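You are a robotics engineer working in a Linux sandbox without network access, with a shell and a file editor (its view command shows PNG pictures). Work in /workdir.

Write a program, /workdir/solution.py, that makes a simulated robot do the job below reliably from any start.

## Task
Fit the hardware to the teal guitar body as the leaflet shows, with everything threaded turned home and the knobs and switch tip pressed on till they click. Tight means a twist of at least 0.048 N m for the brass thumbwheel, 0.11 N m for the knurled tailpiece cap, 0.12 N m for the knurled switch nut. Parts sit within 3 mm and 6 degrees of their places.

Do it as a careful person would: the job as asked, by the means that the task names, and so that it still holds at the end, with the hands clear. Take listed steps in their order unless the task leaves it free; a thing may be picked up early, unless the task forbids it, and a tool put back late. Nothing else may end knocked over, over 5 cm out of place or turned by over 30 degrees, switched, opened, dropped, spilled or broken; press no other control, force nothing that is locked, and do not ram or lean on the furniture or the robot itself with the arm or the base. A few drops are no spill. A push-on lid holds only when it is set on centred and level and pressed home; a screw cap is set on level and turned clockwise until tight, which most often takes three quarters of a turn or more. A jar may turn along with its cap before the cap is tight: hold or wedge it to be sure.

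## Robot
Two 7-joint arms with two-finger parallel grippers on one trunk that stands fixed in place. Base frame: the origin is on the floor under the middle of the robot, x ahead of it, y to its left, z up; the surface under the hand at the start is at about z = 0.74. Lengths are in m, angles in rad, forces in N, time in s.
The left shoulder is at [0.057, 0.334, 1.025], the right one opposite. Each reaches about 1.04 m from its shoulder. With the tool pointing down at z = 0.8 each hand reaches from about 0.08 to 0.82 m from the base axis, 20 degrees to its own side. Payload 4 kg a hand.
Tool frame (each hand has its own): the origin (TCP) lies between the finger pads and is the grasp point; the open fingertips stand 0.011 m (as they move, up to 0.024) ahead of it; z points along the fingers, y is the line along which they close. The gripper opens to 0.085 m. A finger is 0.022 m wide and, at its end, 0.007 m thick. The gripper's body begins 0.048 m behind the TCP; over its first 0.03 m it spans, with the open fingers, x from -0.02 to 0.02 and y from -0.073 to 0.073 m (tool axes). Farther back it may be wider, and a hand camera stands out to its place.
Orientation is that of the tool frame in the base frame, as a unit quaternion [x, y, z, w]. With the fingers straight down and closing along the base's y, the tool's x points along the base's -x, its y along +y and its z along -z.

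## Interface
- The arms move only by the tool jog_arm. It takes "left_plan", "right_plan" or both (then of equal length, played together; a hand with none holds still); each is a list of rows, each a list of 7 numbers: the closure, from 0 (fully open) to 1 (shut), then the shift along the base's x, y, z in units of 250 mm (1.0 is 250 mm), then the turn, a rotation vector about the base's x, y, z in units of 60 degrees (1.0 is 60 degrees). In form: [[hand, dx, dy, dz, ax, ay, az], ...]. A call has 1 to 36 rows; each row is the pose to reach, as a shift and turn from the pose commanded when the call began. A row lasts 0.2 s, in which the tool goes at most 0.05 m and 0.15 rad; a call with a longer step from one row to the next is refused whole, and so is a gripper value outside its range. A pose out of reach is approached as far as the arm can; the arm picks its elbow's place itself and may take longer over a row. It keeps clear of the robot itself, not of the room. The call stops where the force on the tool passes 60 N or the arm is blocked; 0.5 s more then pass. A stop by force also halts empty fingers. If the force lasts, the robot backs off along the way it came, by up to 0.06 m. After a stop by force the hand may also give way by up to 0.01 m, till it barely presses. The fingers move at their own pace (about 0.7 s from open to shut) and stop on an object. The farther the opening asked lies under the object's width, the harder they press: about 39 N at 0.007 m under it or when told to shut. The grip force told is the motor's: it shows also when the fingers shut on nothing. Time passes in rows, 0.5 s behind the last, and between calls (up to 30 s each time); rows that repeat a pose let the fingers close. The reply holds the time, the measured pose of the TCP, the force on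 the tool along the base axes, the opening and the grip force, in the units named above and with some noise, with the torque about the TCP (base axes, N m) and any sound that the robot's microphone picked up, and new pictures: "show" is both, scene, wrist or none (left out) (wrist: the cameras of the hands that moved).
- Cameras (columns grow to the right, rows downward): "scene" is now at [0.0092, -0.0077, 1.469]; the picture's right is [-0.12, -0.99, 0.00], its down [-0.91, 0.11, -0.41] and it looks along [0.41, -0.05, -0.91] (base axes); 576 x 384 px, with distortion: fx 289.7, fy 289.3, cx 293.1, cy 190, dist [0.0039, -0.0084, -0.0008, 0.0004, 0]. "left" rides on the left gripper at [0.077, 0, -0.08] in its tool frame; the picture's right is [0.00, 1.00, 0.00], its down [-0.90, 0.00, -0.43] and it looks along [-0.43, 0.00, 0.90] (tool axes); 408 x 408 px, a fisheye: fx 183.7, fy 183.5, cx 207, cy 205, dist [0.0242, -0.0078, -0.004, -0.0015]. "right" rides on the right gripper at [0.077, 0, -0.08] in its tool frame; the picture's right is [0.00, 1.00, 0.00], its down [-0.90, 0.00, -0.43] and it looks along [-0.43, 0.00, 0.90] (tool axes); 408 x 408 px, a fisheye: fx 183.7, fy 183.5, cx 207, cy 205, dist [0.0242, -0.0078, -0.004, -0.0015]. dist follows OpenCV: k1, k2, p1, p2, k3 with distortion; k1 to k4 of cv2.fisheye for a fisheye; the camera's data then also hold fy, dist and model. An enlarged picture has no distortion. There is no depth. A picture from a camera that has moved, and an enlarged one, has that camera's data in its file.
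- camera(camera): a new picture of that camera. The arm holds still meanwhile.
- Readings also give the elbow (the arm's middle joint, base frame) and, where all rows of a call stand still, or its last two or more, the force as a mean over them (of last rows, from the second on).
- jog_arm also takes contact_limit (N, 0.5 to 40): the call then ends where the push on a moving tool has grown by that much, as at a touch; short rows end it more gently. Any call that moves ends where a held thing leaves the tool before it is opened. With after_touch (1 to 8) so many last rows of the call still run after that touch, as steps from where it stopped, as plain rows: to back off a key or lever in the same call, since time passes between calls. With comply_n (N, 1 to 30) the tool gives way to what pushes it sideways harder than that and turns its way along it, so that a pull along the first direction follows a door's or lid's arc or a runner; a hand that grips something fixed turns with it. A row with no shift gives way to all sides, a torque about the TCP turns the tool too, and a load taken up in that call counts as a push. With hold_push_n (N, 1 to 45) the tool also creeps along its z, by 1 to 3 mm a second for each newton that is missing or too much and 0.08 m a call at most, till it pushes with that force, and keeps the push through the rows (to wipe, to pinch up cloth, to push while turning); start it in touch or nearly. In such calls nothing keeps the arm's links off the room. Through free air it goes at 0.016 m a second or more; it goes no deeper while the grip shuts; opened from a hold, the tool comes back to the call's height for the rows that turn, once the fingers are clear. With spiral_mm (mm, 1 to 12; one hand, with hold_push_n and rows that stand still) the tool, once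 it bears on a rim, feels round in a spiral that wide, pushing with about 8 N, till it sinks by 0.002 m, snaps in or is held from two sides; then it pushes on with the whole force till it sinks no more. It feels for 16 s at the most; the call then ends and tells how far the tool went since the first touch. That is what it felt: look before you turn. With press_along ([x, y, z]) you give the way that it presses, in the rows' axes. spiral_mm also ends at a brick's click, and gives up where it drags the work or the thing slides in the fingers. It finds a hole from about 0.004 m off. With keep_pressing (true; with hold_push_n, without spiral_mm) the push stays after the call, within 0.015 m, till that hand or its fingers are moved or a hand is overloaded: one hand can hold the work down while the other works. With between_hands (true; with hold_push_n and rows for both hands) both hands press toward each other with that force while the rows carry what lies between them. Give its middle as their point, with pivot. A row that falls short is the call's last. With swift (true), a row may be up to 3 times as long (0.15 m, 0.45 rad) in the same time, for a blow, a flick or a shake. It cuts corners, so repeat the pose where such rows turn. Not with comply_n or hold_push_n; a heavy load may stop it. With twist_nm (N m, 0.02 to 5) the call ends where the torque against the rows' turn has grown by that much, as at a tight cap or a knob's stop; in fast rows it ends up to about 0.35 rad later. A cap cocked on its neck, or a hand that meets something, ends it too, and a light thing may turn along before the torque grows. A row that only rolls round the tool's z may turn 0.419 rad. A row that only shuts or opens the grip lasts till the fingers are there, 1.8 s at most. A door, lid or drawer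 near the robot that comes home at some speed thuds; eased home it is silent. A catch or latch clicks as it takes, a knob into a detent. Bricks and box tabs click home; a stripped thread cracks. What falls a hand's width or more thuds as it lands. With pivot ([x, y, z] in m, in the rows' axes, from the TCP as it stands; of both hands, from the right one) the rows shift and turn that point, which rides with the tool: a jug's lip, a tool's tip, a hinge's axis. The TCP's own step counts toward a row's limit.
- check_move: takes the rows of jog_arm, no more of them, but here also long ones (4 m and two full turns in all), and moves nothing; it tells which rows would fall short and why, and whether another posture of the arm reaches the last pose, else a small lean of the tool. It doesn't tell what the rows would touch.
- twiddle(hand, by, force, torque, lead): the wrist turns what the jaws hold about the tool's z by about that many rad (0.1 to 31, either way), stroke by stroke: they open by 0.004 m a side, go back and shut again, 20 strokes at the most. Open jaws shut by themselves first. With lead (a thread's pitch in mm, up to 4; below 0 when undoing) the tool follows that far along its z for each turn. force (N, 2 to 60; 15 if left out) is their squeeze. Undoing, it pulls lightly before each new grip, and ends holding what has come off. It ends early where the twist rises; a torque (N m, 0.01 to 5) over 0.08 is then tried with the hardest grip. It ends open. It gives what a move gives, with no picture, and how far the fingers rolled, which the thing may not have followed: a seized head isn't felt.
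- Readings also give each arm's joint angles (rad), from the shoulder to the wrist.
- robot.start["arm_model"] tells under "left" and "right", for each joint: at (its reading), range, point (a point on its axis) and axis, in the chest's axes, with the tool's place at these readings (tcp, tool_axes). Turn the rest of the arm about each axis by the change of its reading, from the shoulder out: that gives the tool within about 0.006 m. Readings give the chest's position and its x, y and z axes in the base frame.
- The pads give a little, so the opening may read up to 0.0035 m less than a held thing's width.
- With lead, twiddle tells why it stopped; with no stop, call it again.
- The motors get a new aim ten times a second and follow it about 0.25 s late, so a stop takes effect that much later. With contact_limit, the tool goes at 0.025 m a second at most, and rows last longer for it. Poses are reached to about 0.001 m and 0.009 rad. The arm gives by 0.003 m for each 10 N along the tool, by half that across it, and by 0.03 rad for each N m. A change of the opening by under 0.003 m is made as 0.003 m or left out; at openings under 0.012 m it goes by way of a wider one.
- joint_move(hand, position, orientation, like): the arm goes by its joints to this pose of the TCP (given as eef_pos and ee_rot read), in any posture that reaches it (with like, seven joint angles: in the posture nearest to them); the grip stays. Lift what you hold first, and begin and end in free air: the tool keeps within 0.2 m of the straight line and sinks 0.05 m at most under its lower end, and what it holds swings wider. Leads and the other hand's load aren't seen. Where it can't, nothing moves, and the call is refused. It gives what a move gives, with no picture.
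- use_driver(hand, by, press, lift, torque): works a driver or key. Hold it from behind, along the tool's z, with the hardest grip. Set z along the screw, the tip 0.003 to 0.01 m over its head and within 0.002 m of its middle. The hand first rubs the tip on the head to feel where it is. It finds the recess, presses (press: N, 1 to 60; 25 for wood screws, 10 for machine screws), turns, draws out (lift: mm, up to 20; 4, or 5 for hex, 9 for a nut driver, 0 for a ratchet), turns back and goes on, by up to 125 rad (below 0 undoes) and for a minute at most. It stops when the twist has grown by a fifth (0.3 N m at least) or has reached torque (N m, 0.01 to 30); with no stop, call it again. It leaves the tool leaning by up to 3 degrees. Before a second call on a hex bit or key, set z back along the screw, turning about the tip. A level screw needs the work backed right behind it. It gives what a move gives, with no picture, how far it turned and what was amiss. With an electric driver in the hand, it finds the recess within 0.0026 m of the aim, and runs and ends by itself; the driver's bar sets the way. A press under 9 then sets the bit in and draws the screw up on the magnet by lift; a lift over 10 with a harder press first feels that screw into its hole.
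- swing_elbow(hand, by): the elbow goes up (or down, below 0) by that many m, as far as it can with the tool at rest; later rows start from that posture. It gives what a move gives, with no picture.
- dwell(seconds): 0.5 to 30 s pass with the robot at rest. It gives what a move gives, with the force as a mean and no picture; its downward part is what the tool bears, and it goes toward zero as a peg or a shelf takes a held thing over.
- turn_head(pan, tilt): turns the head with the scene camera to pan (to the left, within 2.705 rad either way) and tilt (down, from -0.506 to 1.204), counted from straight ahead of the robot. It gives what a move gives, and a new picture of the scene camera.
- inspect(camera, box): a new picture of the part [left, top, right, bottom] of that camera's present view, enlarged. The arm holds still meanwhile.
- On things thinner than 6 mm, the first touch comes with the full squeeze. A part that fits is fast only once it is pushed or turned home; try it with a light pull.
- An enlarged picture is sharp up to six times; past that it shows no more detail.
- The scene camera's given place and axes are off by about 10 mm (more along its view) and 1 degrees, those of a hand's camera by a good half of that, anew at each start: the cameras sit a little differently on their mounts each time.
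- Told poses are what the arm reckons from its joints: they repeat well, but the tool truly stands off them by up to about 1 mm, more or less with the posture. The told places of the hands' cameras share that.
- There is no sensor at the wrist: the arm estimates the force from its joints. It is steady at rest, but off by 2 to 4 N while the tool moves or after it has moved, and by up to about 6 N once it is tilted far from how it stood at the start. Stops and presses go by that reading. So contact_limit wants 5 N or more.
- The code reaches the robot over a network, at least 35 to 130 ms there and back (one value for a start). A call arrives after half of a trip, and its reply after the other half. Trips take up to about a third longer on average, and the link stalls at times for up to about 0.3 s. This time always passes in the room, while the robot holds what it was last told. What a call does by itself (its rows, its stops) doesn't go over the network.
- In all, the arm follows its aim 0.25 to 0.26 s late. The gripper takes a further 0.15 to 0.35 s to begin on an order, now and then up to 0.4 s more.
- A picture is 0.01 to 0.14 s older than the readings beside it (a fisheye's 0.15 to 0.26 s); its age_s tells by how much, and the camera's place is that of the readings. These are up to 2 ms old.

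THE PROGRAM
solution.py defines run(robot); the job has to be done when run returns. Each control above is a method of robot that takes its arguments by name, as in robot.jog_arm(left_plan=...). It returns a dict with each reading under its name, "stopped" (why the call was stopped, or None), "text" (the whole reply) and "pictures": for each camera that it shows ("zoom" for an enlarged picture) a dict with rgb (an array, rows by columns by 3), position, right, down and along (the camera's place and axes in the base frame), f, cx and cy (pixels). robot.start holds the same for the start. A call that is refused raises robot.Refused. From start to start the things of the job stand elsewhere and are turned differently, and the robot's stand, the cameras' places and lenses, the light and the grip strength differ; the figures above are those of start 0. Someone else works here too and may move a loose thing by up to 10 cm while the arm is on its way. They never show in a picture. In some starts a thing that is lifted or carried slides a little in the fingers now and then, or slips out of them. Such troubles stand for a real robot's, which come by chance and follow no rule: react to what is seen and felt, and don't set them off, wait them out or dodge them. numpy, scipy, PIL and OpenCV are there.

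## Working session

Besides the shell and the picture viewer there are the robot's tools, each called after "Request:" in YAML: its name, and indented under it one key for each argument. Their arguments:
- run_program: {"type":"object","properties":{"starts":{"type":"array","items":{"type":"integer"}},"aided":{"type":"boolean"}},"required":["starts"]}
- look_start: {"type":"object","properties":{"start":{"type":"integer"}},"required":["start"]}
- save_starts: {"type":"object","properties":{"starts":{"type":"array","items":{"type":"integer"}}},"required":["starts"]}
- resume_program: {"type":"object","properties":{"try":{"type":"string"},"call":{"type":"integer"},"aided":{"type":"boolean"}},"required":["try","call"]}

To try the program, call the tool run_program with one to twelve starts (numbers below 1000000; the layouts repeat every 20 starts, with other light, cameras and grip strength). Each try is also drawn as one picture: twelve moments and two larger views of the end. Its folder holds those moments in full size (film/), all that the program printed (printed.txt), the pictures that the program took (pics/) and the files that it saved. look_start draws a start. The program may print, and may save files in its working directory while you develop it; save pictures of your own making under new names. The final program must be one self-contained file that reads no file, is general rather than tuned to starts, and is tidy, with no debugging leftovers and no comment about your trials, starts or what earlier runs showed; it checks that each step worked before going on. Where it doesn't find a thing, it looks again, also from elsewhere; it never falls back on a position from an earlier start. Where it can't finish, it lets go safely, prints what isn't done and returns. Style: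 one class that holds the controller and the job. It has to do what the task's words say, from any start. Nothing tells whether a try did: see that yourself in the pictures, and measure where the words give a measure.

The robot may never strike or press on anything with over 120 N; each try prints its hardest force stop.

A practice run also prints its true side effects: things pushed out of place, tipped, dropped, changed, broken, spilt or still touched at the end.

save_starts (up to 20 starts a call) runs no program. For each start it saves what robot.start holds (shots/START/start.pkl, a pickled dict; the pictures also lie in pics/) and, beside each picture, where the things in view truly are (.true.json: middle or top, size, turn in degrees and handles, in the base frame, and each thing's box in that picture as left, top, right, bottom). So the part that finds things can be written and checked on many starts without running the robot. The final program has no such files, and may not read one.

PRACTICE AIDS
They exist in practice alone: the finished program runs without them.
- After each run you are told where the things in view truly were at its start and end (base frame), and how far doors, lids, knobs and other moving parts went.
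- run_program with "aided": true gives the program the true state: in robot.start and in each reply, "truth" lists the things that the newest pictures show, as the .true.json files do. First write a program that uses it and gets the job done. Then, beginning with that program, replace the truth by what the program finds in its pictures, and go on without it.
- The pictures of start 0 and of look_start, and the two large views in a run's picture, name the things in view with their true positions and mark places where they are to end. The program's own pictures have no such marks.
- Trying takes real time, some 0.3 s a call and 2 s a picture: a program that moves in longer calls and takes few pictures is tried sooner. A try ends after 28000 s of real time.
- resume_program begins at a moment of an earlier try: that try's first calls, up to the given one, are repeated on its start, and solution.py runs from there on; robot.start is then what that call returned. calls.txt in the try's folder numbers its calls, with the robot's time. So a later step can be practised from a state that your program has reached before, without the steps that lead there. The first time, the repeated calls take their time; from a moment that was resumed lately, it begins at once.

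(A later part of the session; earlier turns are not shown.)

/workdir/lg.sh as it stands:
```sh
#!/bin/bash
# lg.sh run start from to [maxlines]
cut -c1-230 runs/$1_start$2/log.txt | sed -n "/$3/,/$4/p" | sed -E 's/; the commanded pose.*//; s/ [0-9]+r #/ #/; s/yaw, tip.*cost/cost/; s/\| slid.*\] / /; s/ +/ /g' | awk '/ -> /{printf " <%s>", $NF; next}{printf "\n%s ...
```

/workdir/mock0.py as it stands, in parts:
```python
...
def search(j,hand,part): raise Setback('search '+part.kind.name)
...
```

```bash
cd /workdir; grep -h "PAD GRIP" runs/019_*/log.txt | cut -c1-200; grep -H -E "pushed" runs/019_*/log.txt | cut -c1-200; ./lg.sh 019 3 "===== switch washer" "XXX" 45
```

```text
[39s 39r #25] PAD GRIP [(22.8, 38.5), (22.8, 38.9), (22.8, 38.9), (22.8, 39.1), (22.8, 38.7)]
[79s 84r #57] PAD GRIP [(22.8, 38.4), (22.8, 38.7), (22.8, 38.9), (22.8, 38.7), (22.8, 38.8)]
[125s 137r #93] PAD GRIP [(22.8, 38.7), (22.8, 38.5), (22.8, 38.9), (22.8, 38.6), (22.8, 39.2)]
[39s 40r #25] PAD GRIP [(25.3, 16.6), (25.3, 16.1), (25.3, 16.3), (25.3, 16.5), (25.3, 16.3)]
[78s 84r #57] PAD GRIP [(25.3, 15.8), (25.3, 15.4), (25.3, 16.0), (25.3, 15.5), (25.3, 15.6)]
[345s 360r #167] PAD GRIP [(25.6, 15.1), (25.6, 14.4), (25.6, 14.2), (25.6, 15.5), (25.6, 14.4)]
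[39s 31r #25] PAD GRIP [(23.2, 31.3), (23.2, 31.7), (23.2, 31.1), (23.2, 30.7), (23.2, 31.4)]
[86s 80r #61] PAD GRIP [(23.6, 29.6), (23.6, 29.3), (23.6, 29.0), (23.6, 29.0), (23.6, 29.2)]
[38s 40r #25] PAD GRIP [(23.1, 34.9), (23.1, 34.3), (23.1, 34.3), (23.1, 34.5), (23.1, 34.5)]
[82s 85r #61] PAD GRIP [(23.1, 34.4), (23.1, 35.1), (23.1, 34.9), (23.1, 34.7), (23.1, 34.9)]
runs/019_start12/log.txt:[273s 299r #190] pushed 13.30 [-6.1, -5.8, 14.5] 1
runs/019_start13/log.txt:[313s 326r #140] pushed 12.86 [-4.7, -3.4, 14.6] 1
runs/019_start2/log.txt:[79s 81r #47] pushed 13.11 [-2.0, -3.7, 16.5] 1
runs/019_start5/log.txt:[325s 402r #206] pushed 13.48 [-3.6, -2.1, 18.4] 1
runs/019_start6/log.txt:[756s 737r #288] pushed 13.75 [-3.3, -3.1, 21.1] 1

[353s #227] ===== switch washer 13 0.50
[361s #233] target [-0.54 0.09 0.58] -0.04 fit 0.85 <028_target>
[368s #239] examined switch washer [ 383.53 -189.34 754.91] [-1.25 0.75 0.23] tilt 0.00 fit 0.93 colour 0.00 <029_examine>
[371s #242] hover [ 0.18 0.11 -0.33] fit 0.98 cost 1.21 (40, 30) True depth 4.50 <030_hover>
[374s #244] gripped 29.60 35.00 short 0.11 [ 0.31 0.4 -0.22 -0.11 -0.04 -0.03]
[375s #245] INJECT DROP 0.50 6 12
[380s #247] SETBACK injected drop 
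[395s #259] found switch washer [ 391.83 -122.75 740.19] tilt 0.00 fit 0.94 effort 1 <031_search>
[403s #265] target [ 0.32 -0.05 -0.26] -0.00 fit 0.85 <032_target>
[411s #271] examined switch washer [ 391.47 -122.76 739.9 ] [-0.37 -0.01 -0.29] tilt 0.00 fit 0.92 colour 0.00 <033_examine>
[414s #274] hover [-0.1 0.2 -0.43] fit 0.94 cost 3.17 (40, 30) True depth 3.00 <034_hover>
[417s #276] gripped 0.00 25.00 short 0.48 [ 0.05 -0.81 -2.88 -0.14 0.07 -0.02]
[417s #276] SETBACK the fingers missed the switch washer 
[433s #288] found switch washer [ 392.35 -123.45 740.13] tilt 0.00 fit 0.95 effort 1 <035_search>
[441s #294] target [ 0.01 -0.05 0.44] -0.03 fit 0.84 <036_target>
[447s #300] examined switch washer [ 392. -123.27 740.09] [-0.35 0.18 -0.04] tilt 0.00 fit 0.89 colour 0.00 <037_examine>
[451s #303] hover [ 0.04 0.04 -0.43] fit 0.94 cost 2.60 (40, 30) True depth 3.00 <038_hover>
[454s #305] gripped 0.00 25.10 short -0.11 [ 0.69 -0.64 -2.59 -0.09 -0.04 -0.18]
[454s #305] SETBACK the fingers missed the switch washer 
[469s #317] found switch washer [ 392.92 -123.47 740.06] tilt 0.00 fit 0.95 effort 1 <039_search>
[478s #323] target [-0.07 0.11 -0.2 ] 0.00 fit 0.85 <040_target>
[485s #329] examined switch washer [ 392.61 -123.49 740.09] [-0.31 -0.02 0.03] tilt 0.00 fit 0.91 colour 0.00 <041_examine>
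[488s #332] hover [ 0.09 0.19 -0.53] fit 0.93 cost 2.57 (40, 30) True depth 3.00 <042_hover>
[491s #334] gripped 0.00 24.60 short -0.30 [ 0.04 -0.85 -2.7 0.03 0.26 -0.18]
[491s #334] SETBACK the fingers missed the switch washer 
[506s #346] found switch washer [ 392.9 -122.5 740.1] tilt 0.00 fit 0.95 effort 1 <043_search>
[513s #352] target [-0.05 0.08 -0.36] 0.03 fit 0.84 <044_target>
[520s #358] examined switch washer [ 392.6 -122.43 739.93] [-0.3 0.07 -0.17] tilt 0.00 fit 0.92 colour 0.00 <045_examine>
[523s #361] hover [-0.08 0.12 -0.22] fit 0.94 cost 3.06 (40, 30) True depth 3.00 <046_hover>
[526s #363] gripped 0.00 25.10 short -0.04 [ 0.2 -0.16 -2.66 -0.03 0.12 -0.29]
[526s #363] SETBACK the fingers missed the switch washer 
[540s #375] found switch washer [ 393.7 -122.92 740.26] tilt 0.00 fit 0.94 effort 1 <047_search>
[548s #381] target [ 0.34 -0.31 0.16] -0.00 fit 0.84 <048_target>
[554s #387] examined switch washer [ 393.27 -122.89 739.87] [-0.43 0.03 -0.39] tilt 0.00 fit 0.92 colour 0.00 <049_examine>
[557s #390] hover [ 0.14 0.01 -0.15] fit 0.94 cost 3.18 (40, 30) True depth 2.20 <050_hover>
[560s #392] gripped 0.00 24.80 short -0.20 [ 0.2 0.04 -1.7 0.12 0.07 -0.02]
[560s #392] SETBACK the fingers missed the switch washer 
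[576s #404] found switch washer [ 395.13 -123.82 739.52] tilt 0.00 fit 0.96 effort 1 <051_search>
[584s #410] target [-0.15 0.11 -0.14] 0.01 fit 0.84 <052_target>
[592s #416] examined switch washer [ 394.86 -123.68 740.43] [-0.27 0.15 0.92] tilt 0.00 fit 0.89 colour 0.00 <053_examine>
[596s #419] hover [ 0.05 0.06 -0.67] fit 0.94 cost 1.96 (40, 30) True depth 3.00 <054_hover>
[599s #421] gripped 0.00 24.50 short 0.30 [ 0.37 -0.47 -2.3 0.02 -0.02 0.08]
[599s #421] SETBACK the fingers missed the switch washer 
```

```bash
cd /workdir && ./lg.sh 019 2 "===== thumbwheel" "XXX" 130 | grep -v -E "target|jog_arm" | cut -c1-170
```

```text
[84s #53] ===== thumbwheel 6 0.70
[101s #66] examined thumbwheel [478.49 408.34 756.71] [-0.08 0.26 0.04] tilt 0.00 fit 0.88 colour 0.00 <009_examine>
[104s #69] hover [0.35 0.25 0.3 ] fit 0.95 cost 0.04 (27.6, 17.6) True depth 5.50 <010_hover>
[107s #71] gripped 17.20 38.60 short 0.20 [-0.42 -0.23 -0.19 -0.12 0.03 -0.01]
[108s #72] INJECT DROP 0.70 12 18
[114s #74] SETBACK injected drop 
[126s #86] found thumbwheel [520.08 220.27 742.29] tilt 0.00 fit 0.77 effort 1 <011_search>
[167s #98] examined thumbwheel [520. 220.45 742.36] [-0.07 0.18 0.07] tilt 0.00 fit 0.86 colour 0.00 <013_examine>
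[185s #101] nudged [0.9, 7.1, 0.3] 18
[197s #113] body refound [513.2 -26.4 782.7 0. 0. -0.01] 0.81 <014_body>
[197s #113] SETBACK there was no room for the fingers at the thumbwheel 
[232s #127] examined thumbwheel [520.09 220.51 741.85] [ 0.08 0.06 -0.51] tilt 0.00 fit 0.85 colour 0.00 <016_examine>
[249s #133] examined tailpiece cap [493.82 224.79 746.47] [-0.46 0.69 0.27] tilt 90.00 fit 0.85 colour 0.00 <017_examine>
[255s #136] hover [-0.32 -0.73 0.68] fit 0.96 cost 23.73 (20.1, 15.7) False depth 9.90 <018_hover>
[258s #138] gripped 13.60 38.70 short -0.04 [-0.03 -0.64 -2.66 0.16 0.12 -0.04]
[259s #139] SETBACK the tailpiece cap slipped out of the fingers 
[280s #154] examined thumbwheel [520.31 220.62 741.42] [ 0.22 0.11 -0.43] tilt 0.00 fit 0.87 colour 0.00 <020_examine>
[287s #157] hover [-0.21 0.61 0.84] fit 0.79 cost 7.97 (27.6, 17.6) True depth 3.00 <021_hover>
[290s #159] SETBACK the fingers met something above the thumbwheel 
[312s #174] examined thumbwheel [521.03 220.11 741.39] [ 0.93 -1.12 -0.87] tilt 0.00 fit 0.89 colour 0.00 <023_examine>
[323s #178] hover [0.73 0.88 0.9 ] fit 0.80 cost 10.08 (22.0, 17.6) True depth 3.00 <024_hover>
[326s #180] SETBACK the fingers met something above the thumbwheel 
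[348s #195] examined thumbwheel [521.19 220.29 741.17] [-0.57 -0.7 -1.11] tilt 0.00 fit 0.87 colour 0.00 <026_examine>
[355s #198] hover [ 0.13 -0.02 0.48] fit 0.57 cost 10.14 (27.6, 17.6) True depth 3.00 <027_hover>
[356s #199] SETBACK the fingers met something above the thumbwheel 
[381s #214] examined thumbwheel [521.21 220.43 741.74] [-0.1 0.16 0.09] tilt 0.00 fit 0.86 colour 0.00 <029_examine>
[386s #217] hover [0.03 0.75 0.75] fit 0.79 cost 7.97 (27.6, 17.6) True depth 3.00 <030_hover>
[389s #219] SETBACK the fingers met something above the thumbwheel 
[394s #222] ===== tailpiece cap 10 0.50 <031_search> <032_search> <033_search> <034_search> <035_search>
[460s #321] SETBACK the tailpiece cap wasn't found 
[476s #332] found tailpiece cap [489.48 225.22 746.58] tilt 90.00 fit 0.61 effort 1 <036_search>
[486s #338] examined tailpiece cap [489.45 225.29 747.88] [-0.03 0.07 1.3 ] tilt 90.00 fit 0.82 colour 0.00 <037_examine>
[495s #342] hover [-0.06 1.45 0.28] fit 0.83 cost 23.06 (25.7, 15.7) False depth 9.30 <038_hover>
[498s #344] gripped 0.00 28.80 short -0.32 [-0.17 0.53 -6.41 -0.22 -0.03 -0.2 ]
[498s #344] SETBACK the fingers missed the tailpiece cap 
[512s #356] found tailpiece cap [496.43 224.88 746.81] tilt 90.00 fit 0.67 effort 1 <039_search>
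[523s #362] examined tailpiece cap [496.29 224.84 746.88] [-0.14 -0.04 0.08] tilt 90.00 fit 0.77 colour 0.00 <040_examine>
[530s #365] hover [0.23 0.91 0.67] fit 0.83 cost 32.07 (25.7, 15.7) False depth 9.90 <041_hover>
[533s #367] gripped 13.60 38.80 short -0.65 [-0.15 0.65 -2.68 -0.06 -0.01 -0. ]
[534s #368] setting down tailpiece cap lean 56.15 tilt 33.84 fall 5.24 cost 4.31
[534s #368] INJECT DROP 0.50 13 27
[540s #370] SETBACK injected drop 
[553s #382] found tailpiece cap [499.22 248.16 754.95] tilt 90.00 fit 0.68 effort 1 <042_search>
[561s #388] examined tailpiece cap [499.04 247.7 755.1 ] [-0.18 -0.46 0.15] tilt 90.00 fit 0.75 colour 0.00 <043_examine>
[566s #391] hover [0.46 0.75 0.13] fit 0.91 cost 14.85 (25.7, 15.7) False depth 15.70 <044_hover>
[569s #393] gripped 16.00 38.30 short 0.08 [ 0.07 -0.01 0.12 -0.04 -0.14 0.15]
[570s #394] setting down tailpiece cap lean 68.18 tilt 21.68 fall 0.00 cost 4.70
[581s #398] touched down 3.09 [-0.696, 1.721, -1.326, 1.07, 0.503, 1.806, 1.99] 16.00
[600s #412] examined tailpiece cap [442.55 278.06 754.1 ] [ 2.51 2.45 -0.01] tilt 0.00 fit 0.81 colour 0.00 <046_examine>
[604s #415] hover [0.17 0.11 0.17] fit 0.88 cost 0.45 (25.7, 15.7) True depth 11.80 <047_hover>
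[607s #417] gripped 16.00 38.80 short -0.41 [ 0.13 -0.07 -0.59 -0.09 0.22 -0.28]
[612s #421] in hand [ 0.36 0.13 -0.33] [0.05 0.28 0. ] 0.93 0.94 w 16.00 <048_held>
[613s #422] over entry [-0.05 0.41 -5.37 0.21 -0.14 -0.15] yaw -0.79
[615s #423] lowered 0 foot 25.37 wanted 22.70 [-0.32 -0.35] [1.5, -0.4, 1.0] 16.00
[620s #425] lowered 1.20 foot 25.47 wanted 22.70 [0.18 0.25] [-0.6, -2.3, 1.8] 16.00
[624s #427] lowered 2.00 foot 25.47 wanted 22.70 [-0.32 0.05] [0.1, -0.8, 0.7] 16.00
[629s #429] lowered 2.80 foot 25.47 wanted 22.70 [-0.02 0.15] [-0.2, -1.8, 1.6] 16.00
[634s #431] lowered 3.60 foot 25.37 wanted 22.70 [-0.12 -0.05] [-0.8, -2.5, 1.2] 16.00
[634s #431] SETBACK the tailpiece cap didn't go on 
[637s #433] setting down tailpiece cap lean 0.07 tilt 0.00 fall 0.00 cost 1.88
[642s #435] touched down 1.80 [-0.211, 0.695, -0.496, 2.04, 0.602, 0.559, -0.185] 16.00
[659s #449] examined tailpiece cap [440.11 275.13 754.03] [-0.2 -0.16 -0.08] tilt 0.00 fit 0.81 colour 0.00 <051_examine>
[663s #452] hover [-0.23 0.21 0.18] fit 0.89 cost 0.50 (25.7, 15.7) True depth 11.80 <052_hover>
[666s #454] gripped 16.00 38.90 short -0.22 [-0.1 0.06 0.02 0.15 0.27 -0.17]
[671s #458] in hand [ 0.2 0.14 -0.29] [-0.05 0.38 -0. ] 0.93 0.93 w 16.00 <053_held>
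[672s #459] over entry [-0.21 0.01 -5.21 0.07 -0.19 0.3 ] yaw -0.79
[674s #460] lowered 0 foot 25.51 wanted 22.70 [0.35 0.04] [-0.8, -1.4, -0.1] 16.00
[679s #462] lowered 1.20 foot 25.41 wanted 22.70 [-0.35 0.14] [-0.9, -1.9, 1.2] 16.00
[683s #464] lowered 2.00 foot 25.51 wanted 22.70 [ 0.05 -0.16] [-0.5, -0.7, 2.6] 16.00
[688s #466] lowered 2.80 foot 25.51 wanted 22.70 [-0.35 0.34] [0.4, -2.2, 0.7] 16.00
[693s #468] lowered 3.60 foot 25.61 wanted 22.70 [ 0.05 -0.16] [0.7, -0.4, 0.5] 16.00
[693s #468] SETBACK the tailpiece cap didn't go on 
[696s #470] setting down tailpiece cap lean 0.12 tilt 0.00 fall 0.00 cost 1.90
[702s #472] touched down 1.63 [-0.182, 0.684, -0.456, 2.044, 0.569, 0.539, -0.162] 16.00
[718s #486] examined tailpiece cap [440.29 275.22 754.52] [-0.37 0.47 0.42] tilt 0.00 fit 0.80 colour 0.00 <056_examine>
[722s #489] hover [ 0.17 -0.03 0.03] fit 0.88 cost 0.48 (25.7, 15.7) True depth 11.80 <057_hover>
[724s #491] gripped 16.00 38.90 short 0.15 [-0.06 -0.27 -0.25 -0.14 -0.01 -0.17]
[730s #495] in hand [ 0.05 0.16 -0.31] [-0.03 0.39 0. ] 0.92 0.92 w 16.00 <058_held>
[731s #496] over entry [ 0.11 0.27 -4.66 0.15 -0.04 0.26] yaw -0.79
[732s #497] lowered 0 foot 25.66 wanted 22.70 [-0.09 0.11] [0.5, 0.0, 0.2] 16.00
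[737s #499] lowered 1.20 foot 25.66 wanted 22.70 [-0.49 0.21] [0.4, -1.0, 0.6] 16.00
[742s #501] lowered 2.00 foot 25.56 wanted 22.70 [-0.09 0.11] [0.6, -0.8, 0.0] 16.00
[747s #503] lowered 2.80 foot 25.56 wanted 22.70 [ 0.01 -0.19] [0.8, -2.1, 0.1] 16.00
[752s #505] lowered 3.60 foot 25.46 wanted 22.70 [0.11 0.41] [1.6, -0.6, 0.3] 16.00
[752s #505] SETBACK the tailpiece cap didn't go on 
[755s #507] setting down tailpiece cap lean 0.41 tilt 0.00 fall 0.00 cost 1.78
[760s #509] touched down 1.95 [-0.162, 0.681, -0.431, 2.039, 0.541, 0.543, -0.133] 16.00
```

```bash
cd /workdir/runs/019_start2 && python3 - <<'EOF'
import cv2,numpy as np
fs=['020_examine','021_hover','037_examine','038_hover','043_examine','044_hover','046_examine','047_hover']
ims=[cv2.imread(f+'.jpg') for f in fs]
rows=[np.hstack(ims[i:i+2]) for i in range(0,8,2)]
cv2.imwrite('/tmp/o.png',cv2.resize(np.vstack(rows),None,fx=0.8,fy=0.8,interpolation=cv2.INTER_AREA))
EOF
sed -n '/#15[6-9]\]/p' log.txt | cut -c1-400
```

```text
[287s 362r #157] hover [-0.21  0.61  0.84] fit 0.79 yaw, tip 1.57 [-0. -0. -0.] cost 7.97 (27.6, 17.6) True depth 3.00
[287s 362r #157]   -> 021_hover
[290s 365r #159] SETBACK the fingers met something above the thumbwheel 
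```

View /tmp/o.png

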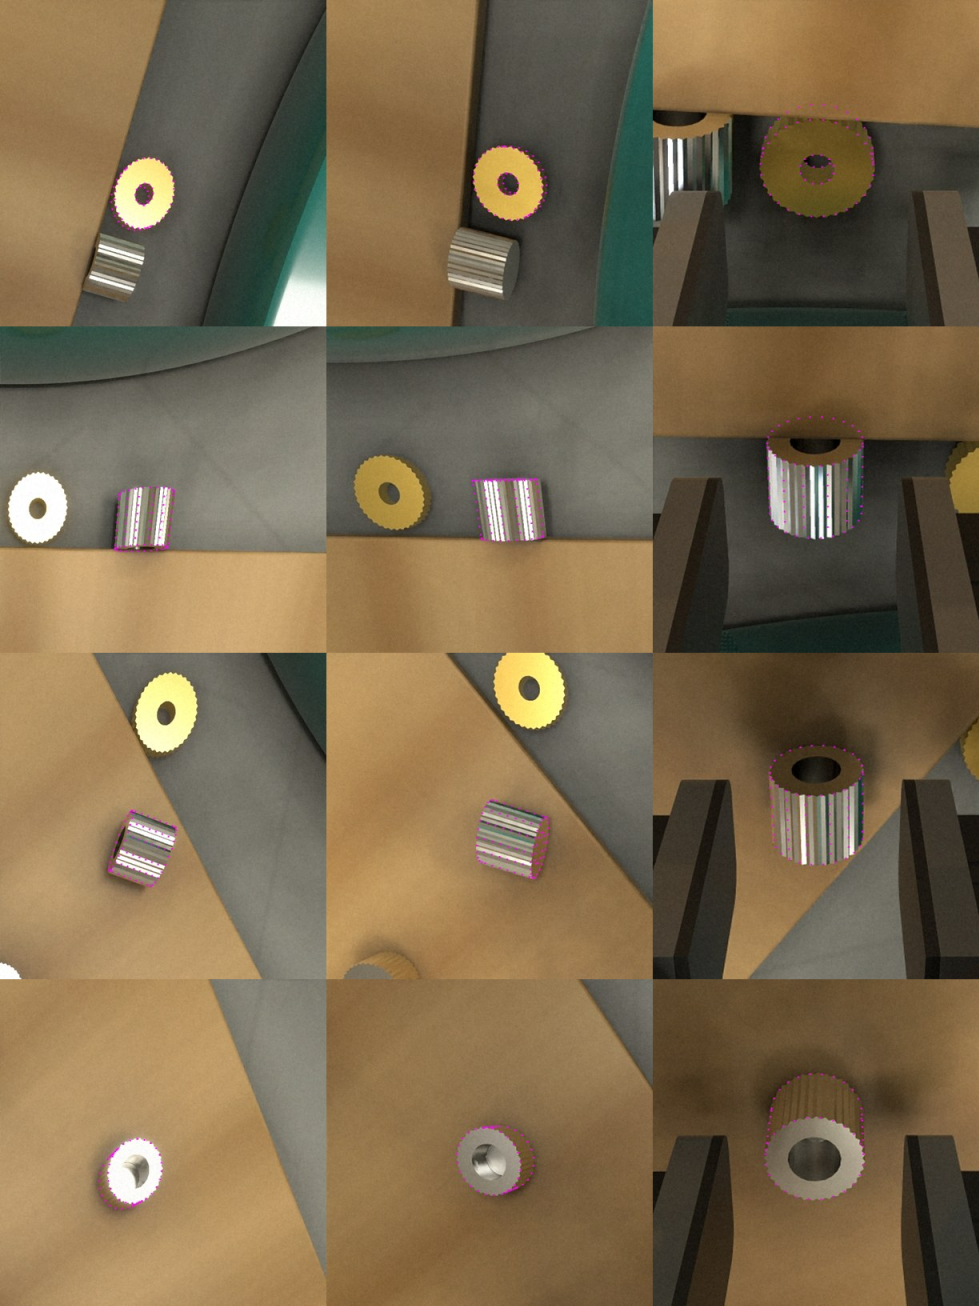

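```bash
cd /workdir && python3 - <<'EOF'
import re,glob,collections,numpy as np
D=collections.defaultdict(list)
for f in sorted(glob.glob('runs/01[789]_start*/log.txt')):
    for l in open(f):
        if m:=re.search(r'examined (.*?) \[(.*?)\].*tilt ([\d.]+)',l): k=m[1]; z=float(m[2].split()[2]); t=float(m[3])
        if m:=re.search(r'hover.*yaw, tip ([-\d.]+) \[(.*?)\].*depth ([\d.]+)',l): d=float(m[3]); tip=np.array(m[2].split(),float)
        if m:=re.search(r'gripped ([\d.]+) ([\d.]+) short ([-\d.]+) \[(.*?)\]',l):
            try: v=np.array(m[4].split(),float); D[k,round(t/45)*45,round(d)].append((float(m[1]),v[2]-(-float(m[3])),f[5:16]))
            except Exception as e: pass
for k in sorted(D):
    a=np.array([x[:2] for x in D[k]]); print(k,len(a),'w %.1f..%.1f'%(a[:,0].min(),a[:,0].max()),'dz %.1f/%.1f/%.1f'%(a[:,1].min(),np.median(a[:,1]),a[:,1].max()),[x[2] for x in D[k] if x[1]<-1.2][:3])
EOF
./lg.sh 019 11 "===== thumbwheel 7" "===== saddle" 40 | grep -v -E "target|twiddle|strokes" | cut -c1-170
```

```text
('amber knob', 0, 14) 26 w 22.3..23.7 dz -1.4/-0.1/0.2 ['018_start27']
('amber knob', 0, 15) 5 w 22.4..23.6 dz -0.1/0.1/0.1 []
('amber knob', 45, 12) 1 w 23.5..23.5 dz -0.2/-0.2/-0.2 []
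('amber knob', 45, 14) 2 w 23.1..23.6 dz 0.1/0.2/0.3 []
('amber knob', 45, 15) 2 w 23.3..23.6 dz -1.3/-0.7/-0.1 ['017_start11']
('amber knob', 90, 15) 1 w 23.7..23.7 dz 0.2/0.2/0.2 []
('amber knob', 90, 20) 1 w 23.5..23.5 dz 0.2/0.2/0.2 []
('amber knob', 180, 12) 1 w 22.8..22.8 dz 0.0/0.0/0.0 []
('black knob', 0, 14) 29 w 22.3..23.7 dz -1.2/-0.1/0.2 []
('black knob', 0, 15) 5 w 22.3..23.8 dz -0.2/-0.1/0.0 []
('black knob', 45, 14) 2 w 22.7..23.6 dz -0.3/-0.1/0.1 []
('black knob', 90, 20) 2 w 23.2..23.6 dz -0.1/-0.0/0.1 []
('black pickup', 0, 10) 17 w 37.9..38.1 dz -0.8/-0.1/0.3 []
('black pickup', 45, 10) 1 w 37.9..37.9 dz -0.8/-0.8/-0.8 []
('foam pad', 0, 7) 51 w 22.8..60.4 dz -3.0/-0.5/0.4 ['017_start12', '019_start0/', '019_start0/']
('foam pad', 0, 13) 5 w 25.3..31.9 dz -1.0/-0.5/0.0 []
('jack plate', 0, 8) 16 w 31.2..32.0 dz -0.9/-0.3/-0.0 []
('jack plate', 0, 10) 2 w 31.3..31.3 dz -0.3/-0.2/-0.1 []
('jack plate', 90, 21) 1 w 31.2..31.2 dz 0.0/0.0/0.0 []
('jack plate', 90, 22) 3 w 31.2..31.7 dz -0.2/-0.1/-0.1 []
('jack plate', 90, 24) 1 w 31.2..31.2 dz -0.0/-0.0/-0.0 []
('pickup ring', 0, 7) 29 w 46.7..47.3 dz -1.3/-0.1/0.1 ['018_start22']
('pickup ring', 0, 13) 1 w 47.2..47.2 dz -0.2/-0.2/-0.2 []
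('pickup ring', 0, 15) 2 w 46.7..46.7 dz -2.0/-1.4/-0.7 ['017_start12']
('pickup ring', 0, 16) 1 w 46.8..46.8 dz -0.1/-0.1/-0.1 []
('pickup ring', 0, 17) 1 w 46.7..46.7 dz -0.0/-0.0/-0.0 []
('saddle bridge', 0, 7) 14 w 13.9..14.1 dz -0.4/-0.1/0.5 []
('saddle bridge', 0, 8) 2 w 13.9..13.9 dz 0.0/0.2/0.3 []
('silver pickup', 0, 2) 1 w 0.0..0.0 dz -3.5/-3.5/-3.5 ['018_start25']
('silver pickup', 0, 9) 15 w 37.9..38.1 dz -0.9/-0.2/0.0 []
('switch nut', 0, 5) 1 w 18.7..18.7 dz -0.2/-0.2/-0.2 []
('switch nut', 0, 6) 10 w 0.0..19.5 dz -4.3/-0.1/0.1 ['018_start25']
('switch nut', 0, 8) 5 w 19.1..19.6 dz -0.3/-0.1/0.1 []
('switch nut', 90, 12) 1 w 17.2..17.2 dz -2.6/-2.6/-2.6 ['019_start6/']
('switch nut', 90, 16) 1 w 19.6..19.6 dz 0.2/0.2/0.2 []
('switch nut', 180, 5) 2 w 18.7..19.1 dz -0.1/-0.1/-0.0 []
('switch nut', 180, 11) 1 w 19.1..19.1 dz -0.2/-0.2/-0.2 []
('switch tip', 0, 3) 1 w 4.0..4.0 dz 0.1/0.1/0.1 []
('switch tip', 0, 4) 1 w 4.0..4.0 dz -0.2/-0.2/-0.2 []
('switch tip', 0, 7) 1 w 9.9..9.9 dz -1.4/-1.4/-1.4 ['018_start24']
('switch tip', 0, 8) 4 w 9.2..10.1 dz -0.7/-0.3/-0.1 []
('switch tip', 0, 13) 10 w 9.2..10.1 dz -1.1/-0.1/0.1 []
('switch tip', 0, 14) 5 w 9.2..10.0 dz -0.3/-0.1/0.0 []
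('switch tip', 90, 6) 4 w 9.2..9.2 dz -0.2/-0.1/-0.1 []
('switch tip', 90, 7) 4 w 9.2..9.2 dz -0.1/-0.0/0.1 []
('switch tip', 90, 8) 3 w 9.2..9.2 dz -0.3/-0.3/-0.0 []
('switch washer', 0, 2) 7 w 0.0..0.0 dz -2.5/-2.0/-1.1 ['019_start17', '019_start17', '019_start17']
('switch washer', 0, 3) 5 w 0.0..0.0 dz -3.0/-2.7/-2.0 ['019_start3/', '019_start3/', '019_start3/']
('switch washer', 0, 4) 10 w 29.2..29.6 dz -0.2/-0.1/0.9 []
('switch washer', 0, 8) 5 w 29.1..29.7 dz -0.3/-0.2/-0.1 []
('tailpiece', 0, 5) 1 w 18.0..18.0 dz -0.0/-0.0/-0.0 []
('tailpiece', 0, 12) 19 w 14.0..18.1 dz -0.4/-0.1/0.2 []
('tailpiece', 0, 22) 1 w 18.0..18.0 dz -0.3/-0.3/-0.3 []
('tailpiece', 90, 7) 2 w 14.0..14.4 dz -0.2/-0.2/-0.2 []
('tailpiece', 90, 18) 1 w 14.0..14.0 dz -1.0/-1.0/-1.0 []
('tailpiece cap', 0, 12) 31 w 15.1..16.1 dz -1.0/-0.1/0.3 []
('tailpiece cap', 90, 9) 1 w 0.0..0.0 dz -6.7/-6.7/-6.7 ['019_start2/']
('tailpiece cap', 90, 10) 2 w 13.6..13.6 dz -3.3/-3.0/-2.7 ['019_start2/', '019_start2/']
('tailpiece cap', 90, 11) 1 w 14.4..14.4 dz -1.5/-1.5/-1.5 ['018_start29']
('tailpiece cap', 90, 12) 1 w 16.0..16.0 dz -0.2/-0.2/-0.2 []
('tailpiece cap', 90, 13) 4 w 15.9..16.0 dz -0.3/-0.0/0.4 []
('tailpiece cap', 90, 14) 3 w 15.9..16.0 dz -0.1/-0.0/0.1 []
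('tailpiece cap', 90, 15) 2 w 16.0..16.1 dz -0.2/-0.1/0.0 []
('tailpiece cap', 90, 16) 1 w 16.0..16.0 dz 0.2/0.2/0.2 []
('thumbwheel', 0, 3) 1 w 0.0..0.0 dz -1.4/-1.4/-1.4 ['019_start11']
('thumbwheel', 0, 4) 2 w 17.3..17.5 dz -0.7/-0.4/-0.0 []
('thumbwheel', 0, 6) 31 w 17.0..18.1 dz -0.8/0.0/0.2 []
('thumbwheel', 90, 13) 1 w 17.8..17.8 dz -0.4/-0.4/-0.4 []
('thumbwheel', 180, 5) 4 w 17.1..17.5 dz -0.2/0.1/0.1 []
('thumbwheel', 180, 10) 1 w 17.5..17.5 dz -0.9/-0.9/-0.9 []

[172s #75] ===== thumbwheel 7 0.95
[186s #87] examined thumbwheel [579.73 504.93 756.4 ] [ 0.04 0.05 -0.03] tilt 0.00 fit 0.87 colour 0.00 <011_examine>
[189s #90] hover [ 0.53 -0.01 0.31] fit 0.94 cost 0.00 (27.6, 17.6) True depth 5.50 <012_hover>
[191s #92] gripped 17.30 43.40 short 0.56 [-0.18 -0.25 -0.45 0.1 0.26 -0.04]
[192s #93] INJECT DROP 0.95 16 17
[199s #95] SETBACK injected drop 
[206s #101] checked [-0.73 0.09 1. ] 0.41 fit 0.41 colour 0.37 <013_check>
[211s #107] checked again [-0.21 -0.15 2.97 -0. -0. 0. ] 0.99 fit 0.34 0.89 <014_recheck>
[211s #107] SETBACK the thumbwheel isn't in its place 
[223s #118] found thumbwheel [567.82 227.69 786.96] tilt 11.59 fit 0.76 effort 1 <015_search>
[240s #130] examined thumbwheel [568.05 227.6 786.68] [ 0.23 -0.09 -0.28] tilt 10.05 fit 0.84 colour 0.00 <017_examine>
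[248s #133] hover [-0.54 0.07 0.36] fit 0.80 cost 6.75 (27.6, 17.6) True depth 3.00 <018_hover>
[250s #135] gripped 0.00 34.60 short 0.82 [-0.16 -0.19 -2.19 0.28 0.1 0.1 ]
[250s #135] SETBACK the fingers missed the thumbwheel 
[266s #147] found thumbwheel [572.96 224.92 786.35] tilt 7.99 fit 0.79 effort 1 <019_search>
[281s #159] examined thumbwheel [572.73 225.19 786.47] [-0.23 0.28 0.12] tilt 10.29 fit 0.84 colour 0.00 <021_examine>
[284s #162] hover [-0.08 -0.44 0.76] fit 0.82 cost 4.83 (27.6, 17.6) True depth 4.00 <022_hover>
[287s #164] gripped 17.50 43.80 short -0.02 [ 0.01 -0.32 0. -0.09 0.11 -0.37]
[293s #168] in hand [-0.06 0.04 -0.13] [ 0.07 -0.07 0. ] 0.92 0.91 w 17.50 <023_held>
[294s #169] over entry [ -0.16 -0.02 -14.73 0.1 -0.07 0.21] yaw -0.57
[297s #170] lowered 0 foot 6.43 wanted 6.70 [-0.15 0.25] [-0.6, -1.1, 0.6] 17.50
[388s #186] checked [0.21 0.03 0.78] 0.27 fit 0.82 colour 0.00 <025_check>
[388s #186] ===== saddle bridge 9 0.70
```

```bash
cd /workdir && ./lg.sh 019 12 "===== jack" "===== black" 22 | grep -v -E "target|twiddle|strokes" | cut -c1-170; ./lg.sh 019 3 "===== switch tip" "===== switch washer" 40 | grep -v -E "target|twiddle|strokes" | cut -c1-170
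```

```text
[12s #4] ===== jack plate 12 0.40
[26s #16] examined jack plate [846.79 327.82 750.94] [ 0.01 -0.05 -0.63] tilt 0.00 fit 0.76 colour 0.00 <001_examine>
[30s #19] hover [-0.1 0.05 0.52] fit 0.93 cost 4.95 (42, 32) True depth 10.30 <002_hover>
[33s #21] gripped 31.30 33.50 short -0.03 [-0.07 0.1 -0.06 -0.03 -0.11 0.18]
[34s #22] INJECT DROP 0.40 8 21
[40s #24] SETBACK injected drop 
[53s #36] found jack plate [801.07 307.18 750.43] tilt 71.36 fit 0.57 effort 1 <003_search>
[63s #42] examined jack plate [801.03 307.25 751.7 ] [-0.04 0.06 1.27] tilt 71.00 fit 0.70 colour 0.00 <004_examine>
[63s #42] SETBACK there was no room for the fingers at the jack plate 
[75s #50] examined jack plate [801.08 307.32 750.31] [ 0.06 0.07 -1.39] tilt 71.00 fit 0.68 colour 0.00 <005_examine>
[75s #50] SETBACK there was no room for the fingers at the jack plate 
[88s #58] examined jack plate [800.92 307.29 751.49] [-0.16 -0.02 1.18] tilt 71.00 fit 0.72 colour 0.00 <006_examine>
[88s #58] SETBACK there was no room for the fingers at the jack plate 
[98s #66] examined jack plate [801. 307.16 750.69] [ 0.08 -0.13 -0.8 ] tilt 71.00 fit 0.71 colour 0.00 <007_examine>
[98s #66] SETBACK there was no room for the fingers at the jack plate 
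[110s #74] examined jack plate [800.84 307.18 751.75] [-0.16 0.02 1.06] tilt 71.00 fit 0.69 colour 0.00 <008_examine>
[110s #74] SETBACK there was no room for the fingers at the jack plate 
[121s #82] examined jack plate [800.98 307.33 751.05] [ 0.13 0.14 -0.7 ] tilt 71.00 fit 0.71 colour 0.00 <009_examine>
[121s #82] SETBACK there was no room for the fingers at the jack plate 
[125s #84] ===== black knob 17 0.80

[95s #72] ===== switch tip 19 0.50
[108s #84] examined switch tip [ 361.35 -280.89 755.67] [-0.66 0.04 -0.08] tilt 0.00 fit 0.83 colour 0.00 <011_examine>
[112s #87] hover [-0.14 0.08 -0.24] fit 0.85 cost 2.83 (20, 10) True depth 13.70 <012_hover>
[115s #89] gripped 10.00 35.60 short -0.18 [ 0.26 -0.21 -0.04 0.07 0.17 -0.04]
[116s #90] INJECT DROP 0.50 10 20
[121s #92] SETBACK injected drop 
[138s #104] found switch tip [ 365.74 -148.52 742.74] tilt 90.00 fit 0.79 effort 1 <013_search>
[149s #110] examined switch tip [ 365.34 -148.34 743.56] [-0.4 0.18 0.82] tilt 90.00 fit 0.95 colour 0.00 <014_examine>
[155s #113] hover [0.5 0.4 0.3] fit 0.90 cost 44.72 (14.4, 10) False depth 5.65 <015_hover>
[158s #115] gripped 9.20 34.50 short 0.25 [-0.23 -0.13 -0.36 -0.12 -0.07 0.15]
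[159s #116] setting down switch tip lean 21.03 tilt 93.04 fall 0.14 cost 2.55
[165s #118] touched down 1.70 [0.323, 0.838, 0.759, 1.958, -1.216, 1.0, -0.627] 9.20
[179s #127] examined switch tip [ 509.98 -279.65 751.38] [0.29 0.02 0.27] tilt 90.00 fit 0.84 colour 0.00 <016_examine>
[183s #130] hover [-0.27 0.31 0.38] fit 0.86 cost 19.52 (20, 10) False depth 8.25 <017_hover>
[186s #132] gripped 9.20 34.80 short -0.21 [ 0.61 -0.17 -0.1 -0.26 0.06 -0.15]
[187s #133] setting down switch tip lean 68.18 tilt 9.88 fall 0.00 cost 4.95
[194s #135] touched down 12.46 [0.459, 1.264, -0.51, 2.26, -1.459, -1.705, -0.265] 9.20
[209s #139] unwound [0.522, 1.257, -0.539, 2.26, -1.539, -1.721, -0.293] [0.396, 0.251, 0.119, 1.592, -0.031, 1.295, 0.34]
[222s #151] examined switch tip [ 460.1 -310.27 755.1 ] [-9.53 9.64 0.22] tilt 0.00 fit 0.49 colour 0.00 <019_examine>
[222s #151] SETBACK the switch tip isn't where it was expected 
[235s #162] found switch tip [ 457.8 -306.65 750.95] tilt 90.00 fit 0.73 effort 1 <020_search>
[243s #168] examined switch tip [ 457.28 -306.64 750.71] [-0.52 0.01 -0.24] tilt 90.00 fit 0.82 colour 0.00 <021_examine>
[248s #171] hover [ 0.24 -0.44 0.66] fit 0.90 cost 22.73 (20, 10) False depth 7.47 <022_hover>
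[251s #173] gripped 9.20 35.20 short 0.22 [ 0.19 -0.54 -0.24 -0.13 -0.22 -0.16]
[252s #174] setting down switch tip lean 68.18 tilt 9.60 fall 0.00 cost 4.97
[263s #178] touched down 9.89 [0.372, 1.278, -0.567, 2.215, -1.407, -1.759, -0.18] 9.20
[278s #182] unwound [0.475, 1.25, -0.543, 2.217, -1.497, -1.723, -0.218] [0.37, 0.25, 0.087, 1.592, -0.024, 1.297, 0.337]
[293s #194] examined switch tip [ 480.38 -311.73 746.89] [-9.57 8.51 -7.99] tilt 0.00 fit 0.34 colour 0.24 <024_examine>
[293s #194] SETBACK the switch tip isn't where it was expected 
[306s #205] found switch tip [ 475.46 -306.63 750.64] tilt 90.00 fit 0.75 effort 1 <025_search>
[316s #211] examined switch tip [ 475.19 -306.65 751.02] [-0.27 -0.03 0.38] tilt 90.00 fit 0.88 colour 0.00 <026_examine>
[319s #214] hover [-0.19 0.03 0.66] fit 0.91 cost 22.31 (20, 10) False depth 7.47 <027_hover>
[322s #216] gripped 9.20 34.70 short 0.49 [-0.16 -0.09 -0.49 0.16 0.11 0.03]
[324s #217] setting down switch tip lean 68.18 tilt 9.92 fall 0.00 cost 5.05
[335s #221] touched down 4.04 [0.422, 1.299, -0.428, 2.363, -1.147, -1.754, -0.248] 9.20
[349s #225] unwound [0.534, 1.285, -0.41, 2.386, -1.243, -1.728, -0.326] [0.405, 0.255, 0.129, 1.587, -0.033, 1.304, 0.344]
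```

```bash
cd /workdir && ./lg.sh 019 5 "===== flip" "===== switch tip" 60 | grep -v -E "target|twiddle|strokes|hover|over entry" | cut -c1-190; ./lg.sh 019 6 "===== flip" "===== switch tip" 70 | grep -v -E "target|twiddle|strokes|hover|over entry" | cut -c1-190; grep -E "#13[45]\]" runs/019_start3/log.txt | cut -c1-300
```

```text
[12s #4] ===== flip 6
[19s #10] examined thumbwheel [530.36 354.07 756.48] [-0.17 0.03 0.18] tilt 180.00 fit 0.87 colour 0.00 <000_examine>
[27s #15] gripped 17.50 41.00 short -0.45 [ 0.68 -0.42 -0.44 0.08 0.13 0.01]
[28s #16] setting down thumbwheel lean 64.17 tilt 91.96 fall 0.00 cost 4.52
[36s #19] touched down 0.00 [-0.752, 1.534, -0.951, 0.983, -0.052, 1.272, 1.976] 17.50
[48s #27] examined thumbwheel [639.07 290.53 755.29] [-1.83 1.07 0.07] tilt 90.00 fit 0.86 colour 0.46 <002_examine>
[55s #33] examined thumbwheel [639.11 290.26 754.76] [ 0.04 -0.26 -0.53] tilt 90.00 fit 0.78 colour 0.00 <003_examine>
[61s #38] gripped 17.80 41.30 short -0.77 [ 0.02 0.12 0.35 0.11 -0.19 -0.01]
[62s #39] setting down thumbwheel lean 36.10 tilt 41.71 fall 0.00 cost 2.10
[67s #41] touched down 1.88 [-0.766, 1.004, -0.698, 1.775, -0.047, 0.689, 1.897] 17.80
[78s #49] examined thumbwheel [501.52 294.86 749.47] [0.5 5.17 0.45] tilt 0.00 fit 0.91 colour 0.00 <005_examine>
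[78s #49] FLIPPED True
[78s #49] ===== thumbwheel 6 None
[91s #61] examined thumbwheel [501.47 294.88 749.49] [-0.05 0.02 0.02] tilt 0.00 fit 0.84 colour 0.00 <007_examine>
[98s #66] gripped 17.80 41.00 short -0.37 [-0.27 -0.21 0.16 -0.14 -0.19 -0.28]
[103s #70] in hand [0.01 0. 0.09] [-0.02 -0.45 0. ] 0.91 0.92 w 17.80 <009_held>
[107s #72] lowered 0 foot 3.72 wanted 6.70 [ 0.26 -0.04] [0.8, 0.5, 3.3] 17.80
[107s #72] SETBACK the thumbwheel slides over its thread and must be turned over 
[110s #74] setting down thumbwheel lean 29.79 tilt 149.94 fall 2.29 cost 2.63
[119s #77] touched down 0.96 [-0.19, 0.707, 0.117, 2.154, -1.414, 0.579, -0.492] 17.80
[132s #85] examined thumbwheel [502.8 287.46 749.41] [ 1.92 -1.36 0.38] tilt 180.00 fit 0.89 colour 0.00 <011_examine>
[140s #90] gripped 17.10 40.70 short 0.33 [ 0.51 0.04 -0.49 0.1 -0.2 -0.04]
[141s #91] setting down thumbwheel lean 68.18 tilt 111.62 fall 0.07 cost 6.59
[149s #94] touched down 7.01 [-0.937, 1.677, -1.255, 1.283, 0.356, 1.354, 1.847] 17.10
[159s #102] examined thumbwheel [497.8 265.62 746.77] [-2.75 -3.12 -8.44] tilt 90.00 fit 0.28 colour 0.00 <013_examine>
[159s #102] SETBACK the thumbwheel isn't where it was expected 
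[172s #113] found thumbwheel [498.48 260.6 749.34] tilt 180.00 fit 0.84 effort 1 <014_search>
[184s #119] examined thumbwheel [498.34 260.53 749.41] [-0.14 -0.07 0.07] tilt 180.00 fit 0.86 colour 0.00 <015_examine>
[194s #124] gripped 17.50 41.10 short -0.26 [-0.68 0.39 0.34 -0. 0.04 -0.1 ]
[195s #125] setting down thumbwheel lean 29.79 tilt 150.16 fall 2.45 cost 2.78
[202s #127] touched down 1.15 [-0.682, 0.813, -0.571, 2.105, -0.492, 0.204, -1.326] 17.50
[215s #135] examined thumbwheel [502.52 287.97 750.03] [ 1.9 -1.13 1.01] tilt 180.00 fit 0.89 colour 0.00 <017_examine>
[224s #140] gripped 17.10 40.20 short 0.01 [ 0.46 -0.37 0.07 -0.15 -0.07 -0.16]
[225s #141] setting down thumbwheel lean 68.18 tilt 111.75 fall 0.31 cost 6.59
[233s #144] touched down 4.23 [-0.96, 1.82, -1.491, 1.281, 0.597, 1.431, 1.674] 17.10
[246s #152] examined thumbwheel [500.93 269.1 756.08] [-0.14 -0.2 0.86] tilt 82.75 fit 0.31 colour 0.00 <019_examine>
[246s #152] SETBACK the thumbwheel isn't where it was expected 
[257s #163] found thumbwheel [500.95 262.14 749.56] tilt 180.00 fit 0.85 effort 1 <020_search>
[266s #169] examined thumbwheel [501.01 262.01 749.04] [ 0.07 -0.13 -0.52] tilt 180.00 fit 0.91 colour 0.00 <021_examine>
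[274s #174] gripped 17.10 40.80 short 0.41 [ 0.29 0.26 -0.32 -0.1 0.08 0.01]
[275s #175] setting down thumbwheel lean 29.79 tilt 150.13 fall 2.36 cost 2.78
[282s #177] touched down 0.92 [-0.553, 0.759, -0.375, 2.107, -0.939, 0.307, -0.904] 17.10
[288s #181] ===== switch tip 19 None

[47s #32] ===== flip 14
[55s #38] examined switch nut [ 330.72 -301.56 756.83] [-0.16 0.22 -0.14] tilt 180.00 fit 0.93 colour 0.00 <006_examine>
[63s #43] gripped 19.10 36.90 short 0.52 [ 0.36 0.66 -0.73 0.02 0.24 0.04]
[64s #44] setting down switch nut lean 64.17 tilt 92.07 fall 0.00 cost 15.34
[72s #46] touched down 2.71 [1.368, 1.258, 0.517, 2.429, -1.459, -0.557, -0.55] 18.70
[77s #49] SETBACK the right arm fell 196 mm short 
[91s #53] unwound [0.649, 0.794, -0.506, 2.531, -1.684, -1.349, -0.173] [-0.073, 0.269, -0.422, 1.593, 0.115, 1.302, 0.19]
[99s #59] examined switch nut [ 414.37 -334.86 756.5 ] [-2.67 -0.99 -0.23] tilt 90.00 fit 0.86 colour 0.00 <008_examine>
[106s #64] gripped 19.60 37.00 short 0.14 [ 0.39 0.36 0.07 0.13 -0.24 -0.16]
[107s #65] setting down switch nut lean 36.10 tilt 41.66 fall 0.00 cost 11.34
[114s #67] touched down 1.21 [-0.869, 1.311, -1.166, 1.573, 0.623, 0.913, 1.326] 19.60
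[126s #75] examined switch nut [ 556.5 -295.45 749.74] [ 1.14 -5.82 -0.42] tilt 0.00 fit 0.91 colour 0.00 <010_examine>
[126s #75] FLIPPED True
[126s #75] ===== switch nut 14 None
[141s #87] examined switch nut [ 556.46 -295.46 749.97] [-0.04 -0.02 0.23] tilt 0.00 fit 0.90 colour 0.00 <012_examine>
[147s #92] gripped 18.50 37.30 short 0.13 [ 0.53 0.87 -0.22 0.02 -0.05 -0.16]
[154s #96] in hand [-0.09 0.05 -0.02] [-0.1 -0.07 0. ] 0.94 0.95 w 18.50 <014_held>
[157s #98] lowered 0 foot 3.25 wanted 7.40 [-0.17 0.05] [-0.6, -0.4, 0.1] 18.50
[162s #100] lowered 1.20 foot 3.35 wanted 7.40 [ 0.03 -0.15] [0.1, -0.9, -1.5] 18.50
[162s #100] SETBACK the switch nut slides over its thread and must be turned over 
[165s #102] setting down switch nut lean 0.00 tilt 179.89 fall 0.00 cost 11.06
[172s #104] touched down 0.99 [-0.447, 0.986, -0.911, 1.71, 0.939, 0.951, 1.246] 18.50
[184s #112] examined switch nut [ 536.54 -290.03 750.3 ] [0.84 0.15 0.15] tilt 180.00 fit 0.90 colour 0.00 <016_examine>
[192s #117] gripped 19.10 36.50 short -0.10 [-0.22 -0.01 0.09 0.02 -0.05 -0.14]
[193s #118] setting down switch nut lean 68.18 tilt 111.77 fall 0.00 cost 17.95
[202s #120] touched down 2.78 [1.218, 1.248, 0.188, 2.389, -1.925, -0.801, -0.419] 19.10
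[216s #124] unwound [1.243, 1.192, 0.133, 2.367, -2.037, -0.862, -0.33] [-0.058, 0.267, -0.398, 1.593, 0.105, 1.302, 0.206]
[224s #130] examined switch nut [ 338.77 -377.48 756.17] [ 0.29 -0.81 -0.57] tilt 90.00 fit 0.30 colour 0.00 <018_examine>
[224s #130] SETBACK the switch nut isn't where it was expected 
[238s #141] found switch nut [ 342.32 -384.77 749.36] tilt 180.00 fit 0.86 effort 1 <019_search>
[250s #147] examined switch nut [ 342.04 -384.94 749.93] [-0.28 -0.17 0.57] tilt 180.00 fit 0.89 colour 0.00 <020_examine>
[260s #152] gripped 18.70 37.10 short -0.16 [-0.11 -0.25 0.06 -0.08 0.08 -0.07]
[261s #153] setting down switch nut lean 64.17 tilt 103.91 fall 0.30 cost 18.56
[267s #155] touched down 2.32 [1.768, 1.524, 0.942, 2.449, -0.648, 0.248, -1.524] 18.70
[275s #158] SETBACK the right arm fell 328 mm short 
[290s #162] unwound [1.485, 0.843, 0.51, 2.534, 1.005, 0.681, -3.07] [-0.08, 0.272, -0.435, 1.593, 0.119, 1.304, 0.19]
[296s #168] examined switch nut [ 339.94 -372.45 757.26] [1.21 3.7 0.53] tilt 90.00 fit 0.75 colour 0.00 <022_examine>
[306s #173] gripped 17.20 36.20 short 0.45 [-0.12 -0.7 -3.02 0.26 0.33 -0.06]
[307s #174] setting down switch nut lean 46.82 tilt 19.51 fall 0.00 cost 11.75
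[310s #175] jog_arm ['stopped in row 13 (right hand): the held thing left the tool
[310s #175] SETBACK the switch nut slipped out of the fingers 
[323s #187] found switch nut [ 389.36 -358.92 749.48] tilt 0.00 fit 0.85 effort 1 <024_search>
[342s #199] examined switch nut [ 389.41 -359.01 749.7 ] [ 0.05 -0.09 0.22] tilt 0.00 fit 0.88 colour 0.00 <026_examine>
[351s #204] gripped 18.70 36.80 short -0.42 [-0.16 0.26 0.2 -0.07 0.13 0. ]
[358s #208] in hand [ 0.17 0.05 -0.06] [-0.01 0.01 -0. ] 0.95 0.95 w 18.70 <028_held>
[362s #210] lowered 0 foot 7.42 wanted 7.40 [-0.12 -0.09] [-0.5, -0.3, 0.7] 18.70
[366s #212] lowered 1.20 foot 7.32 wanted 7.40 [-0.12 -0.09] [-0.6, -0.1, 1.0] 18.70

[194s 218r #135] touched down 12.46 [0.459, 1.264, -0.51, 2.26, -1.459, -1.705, -0.265] 9.20
```

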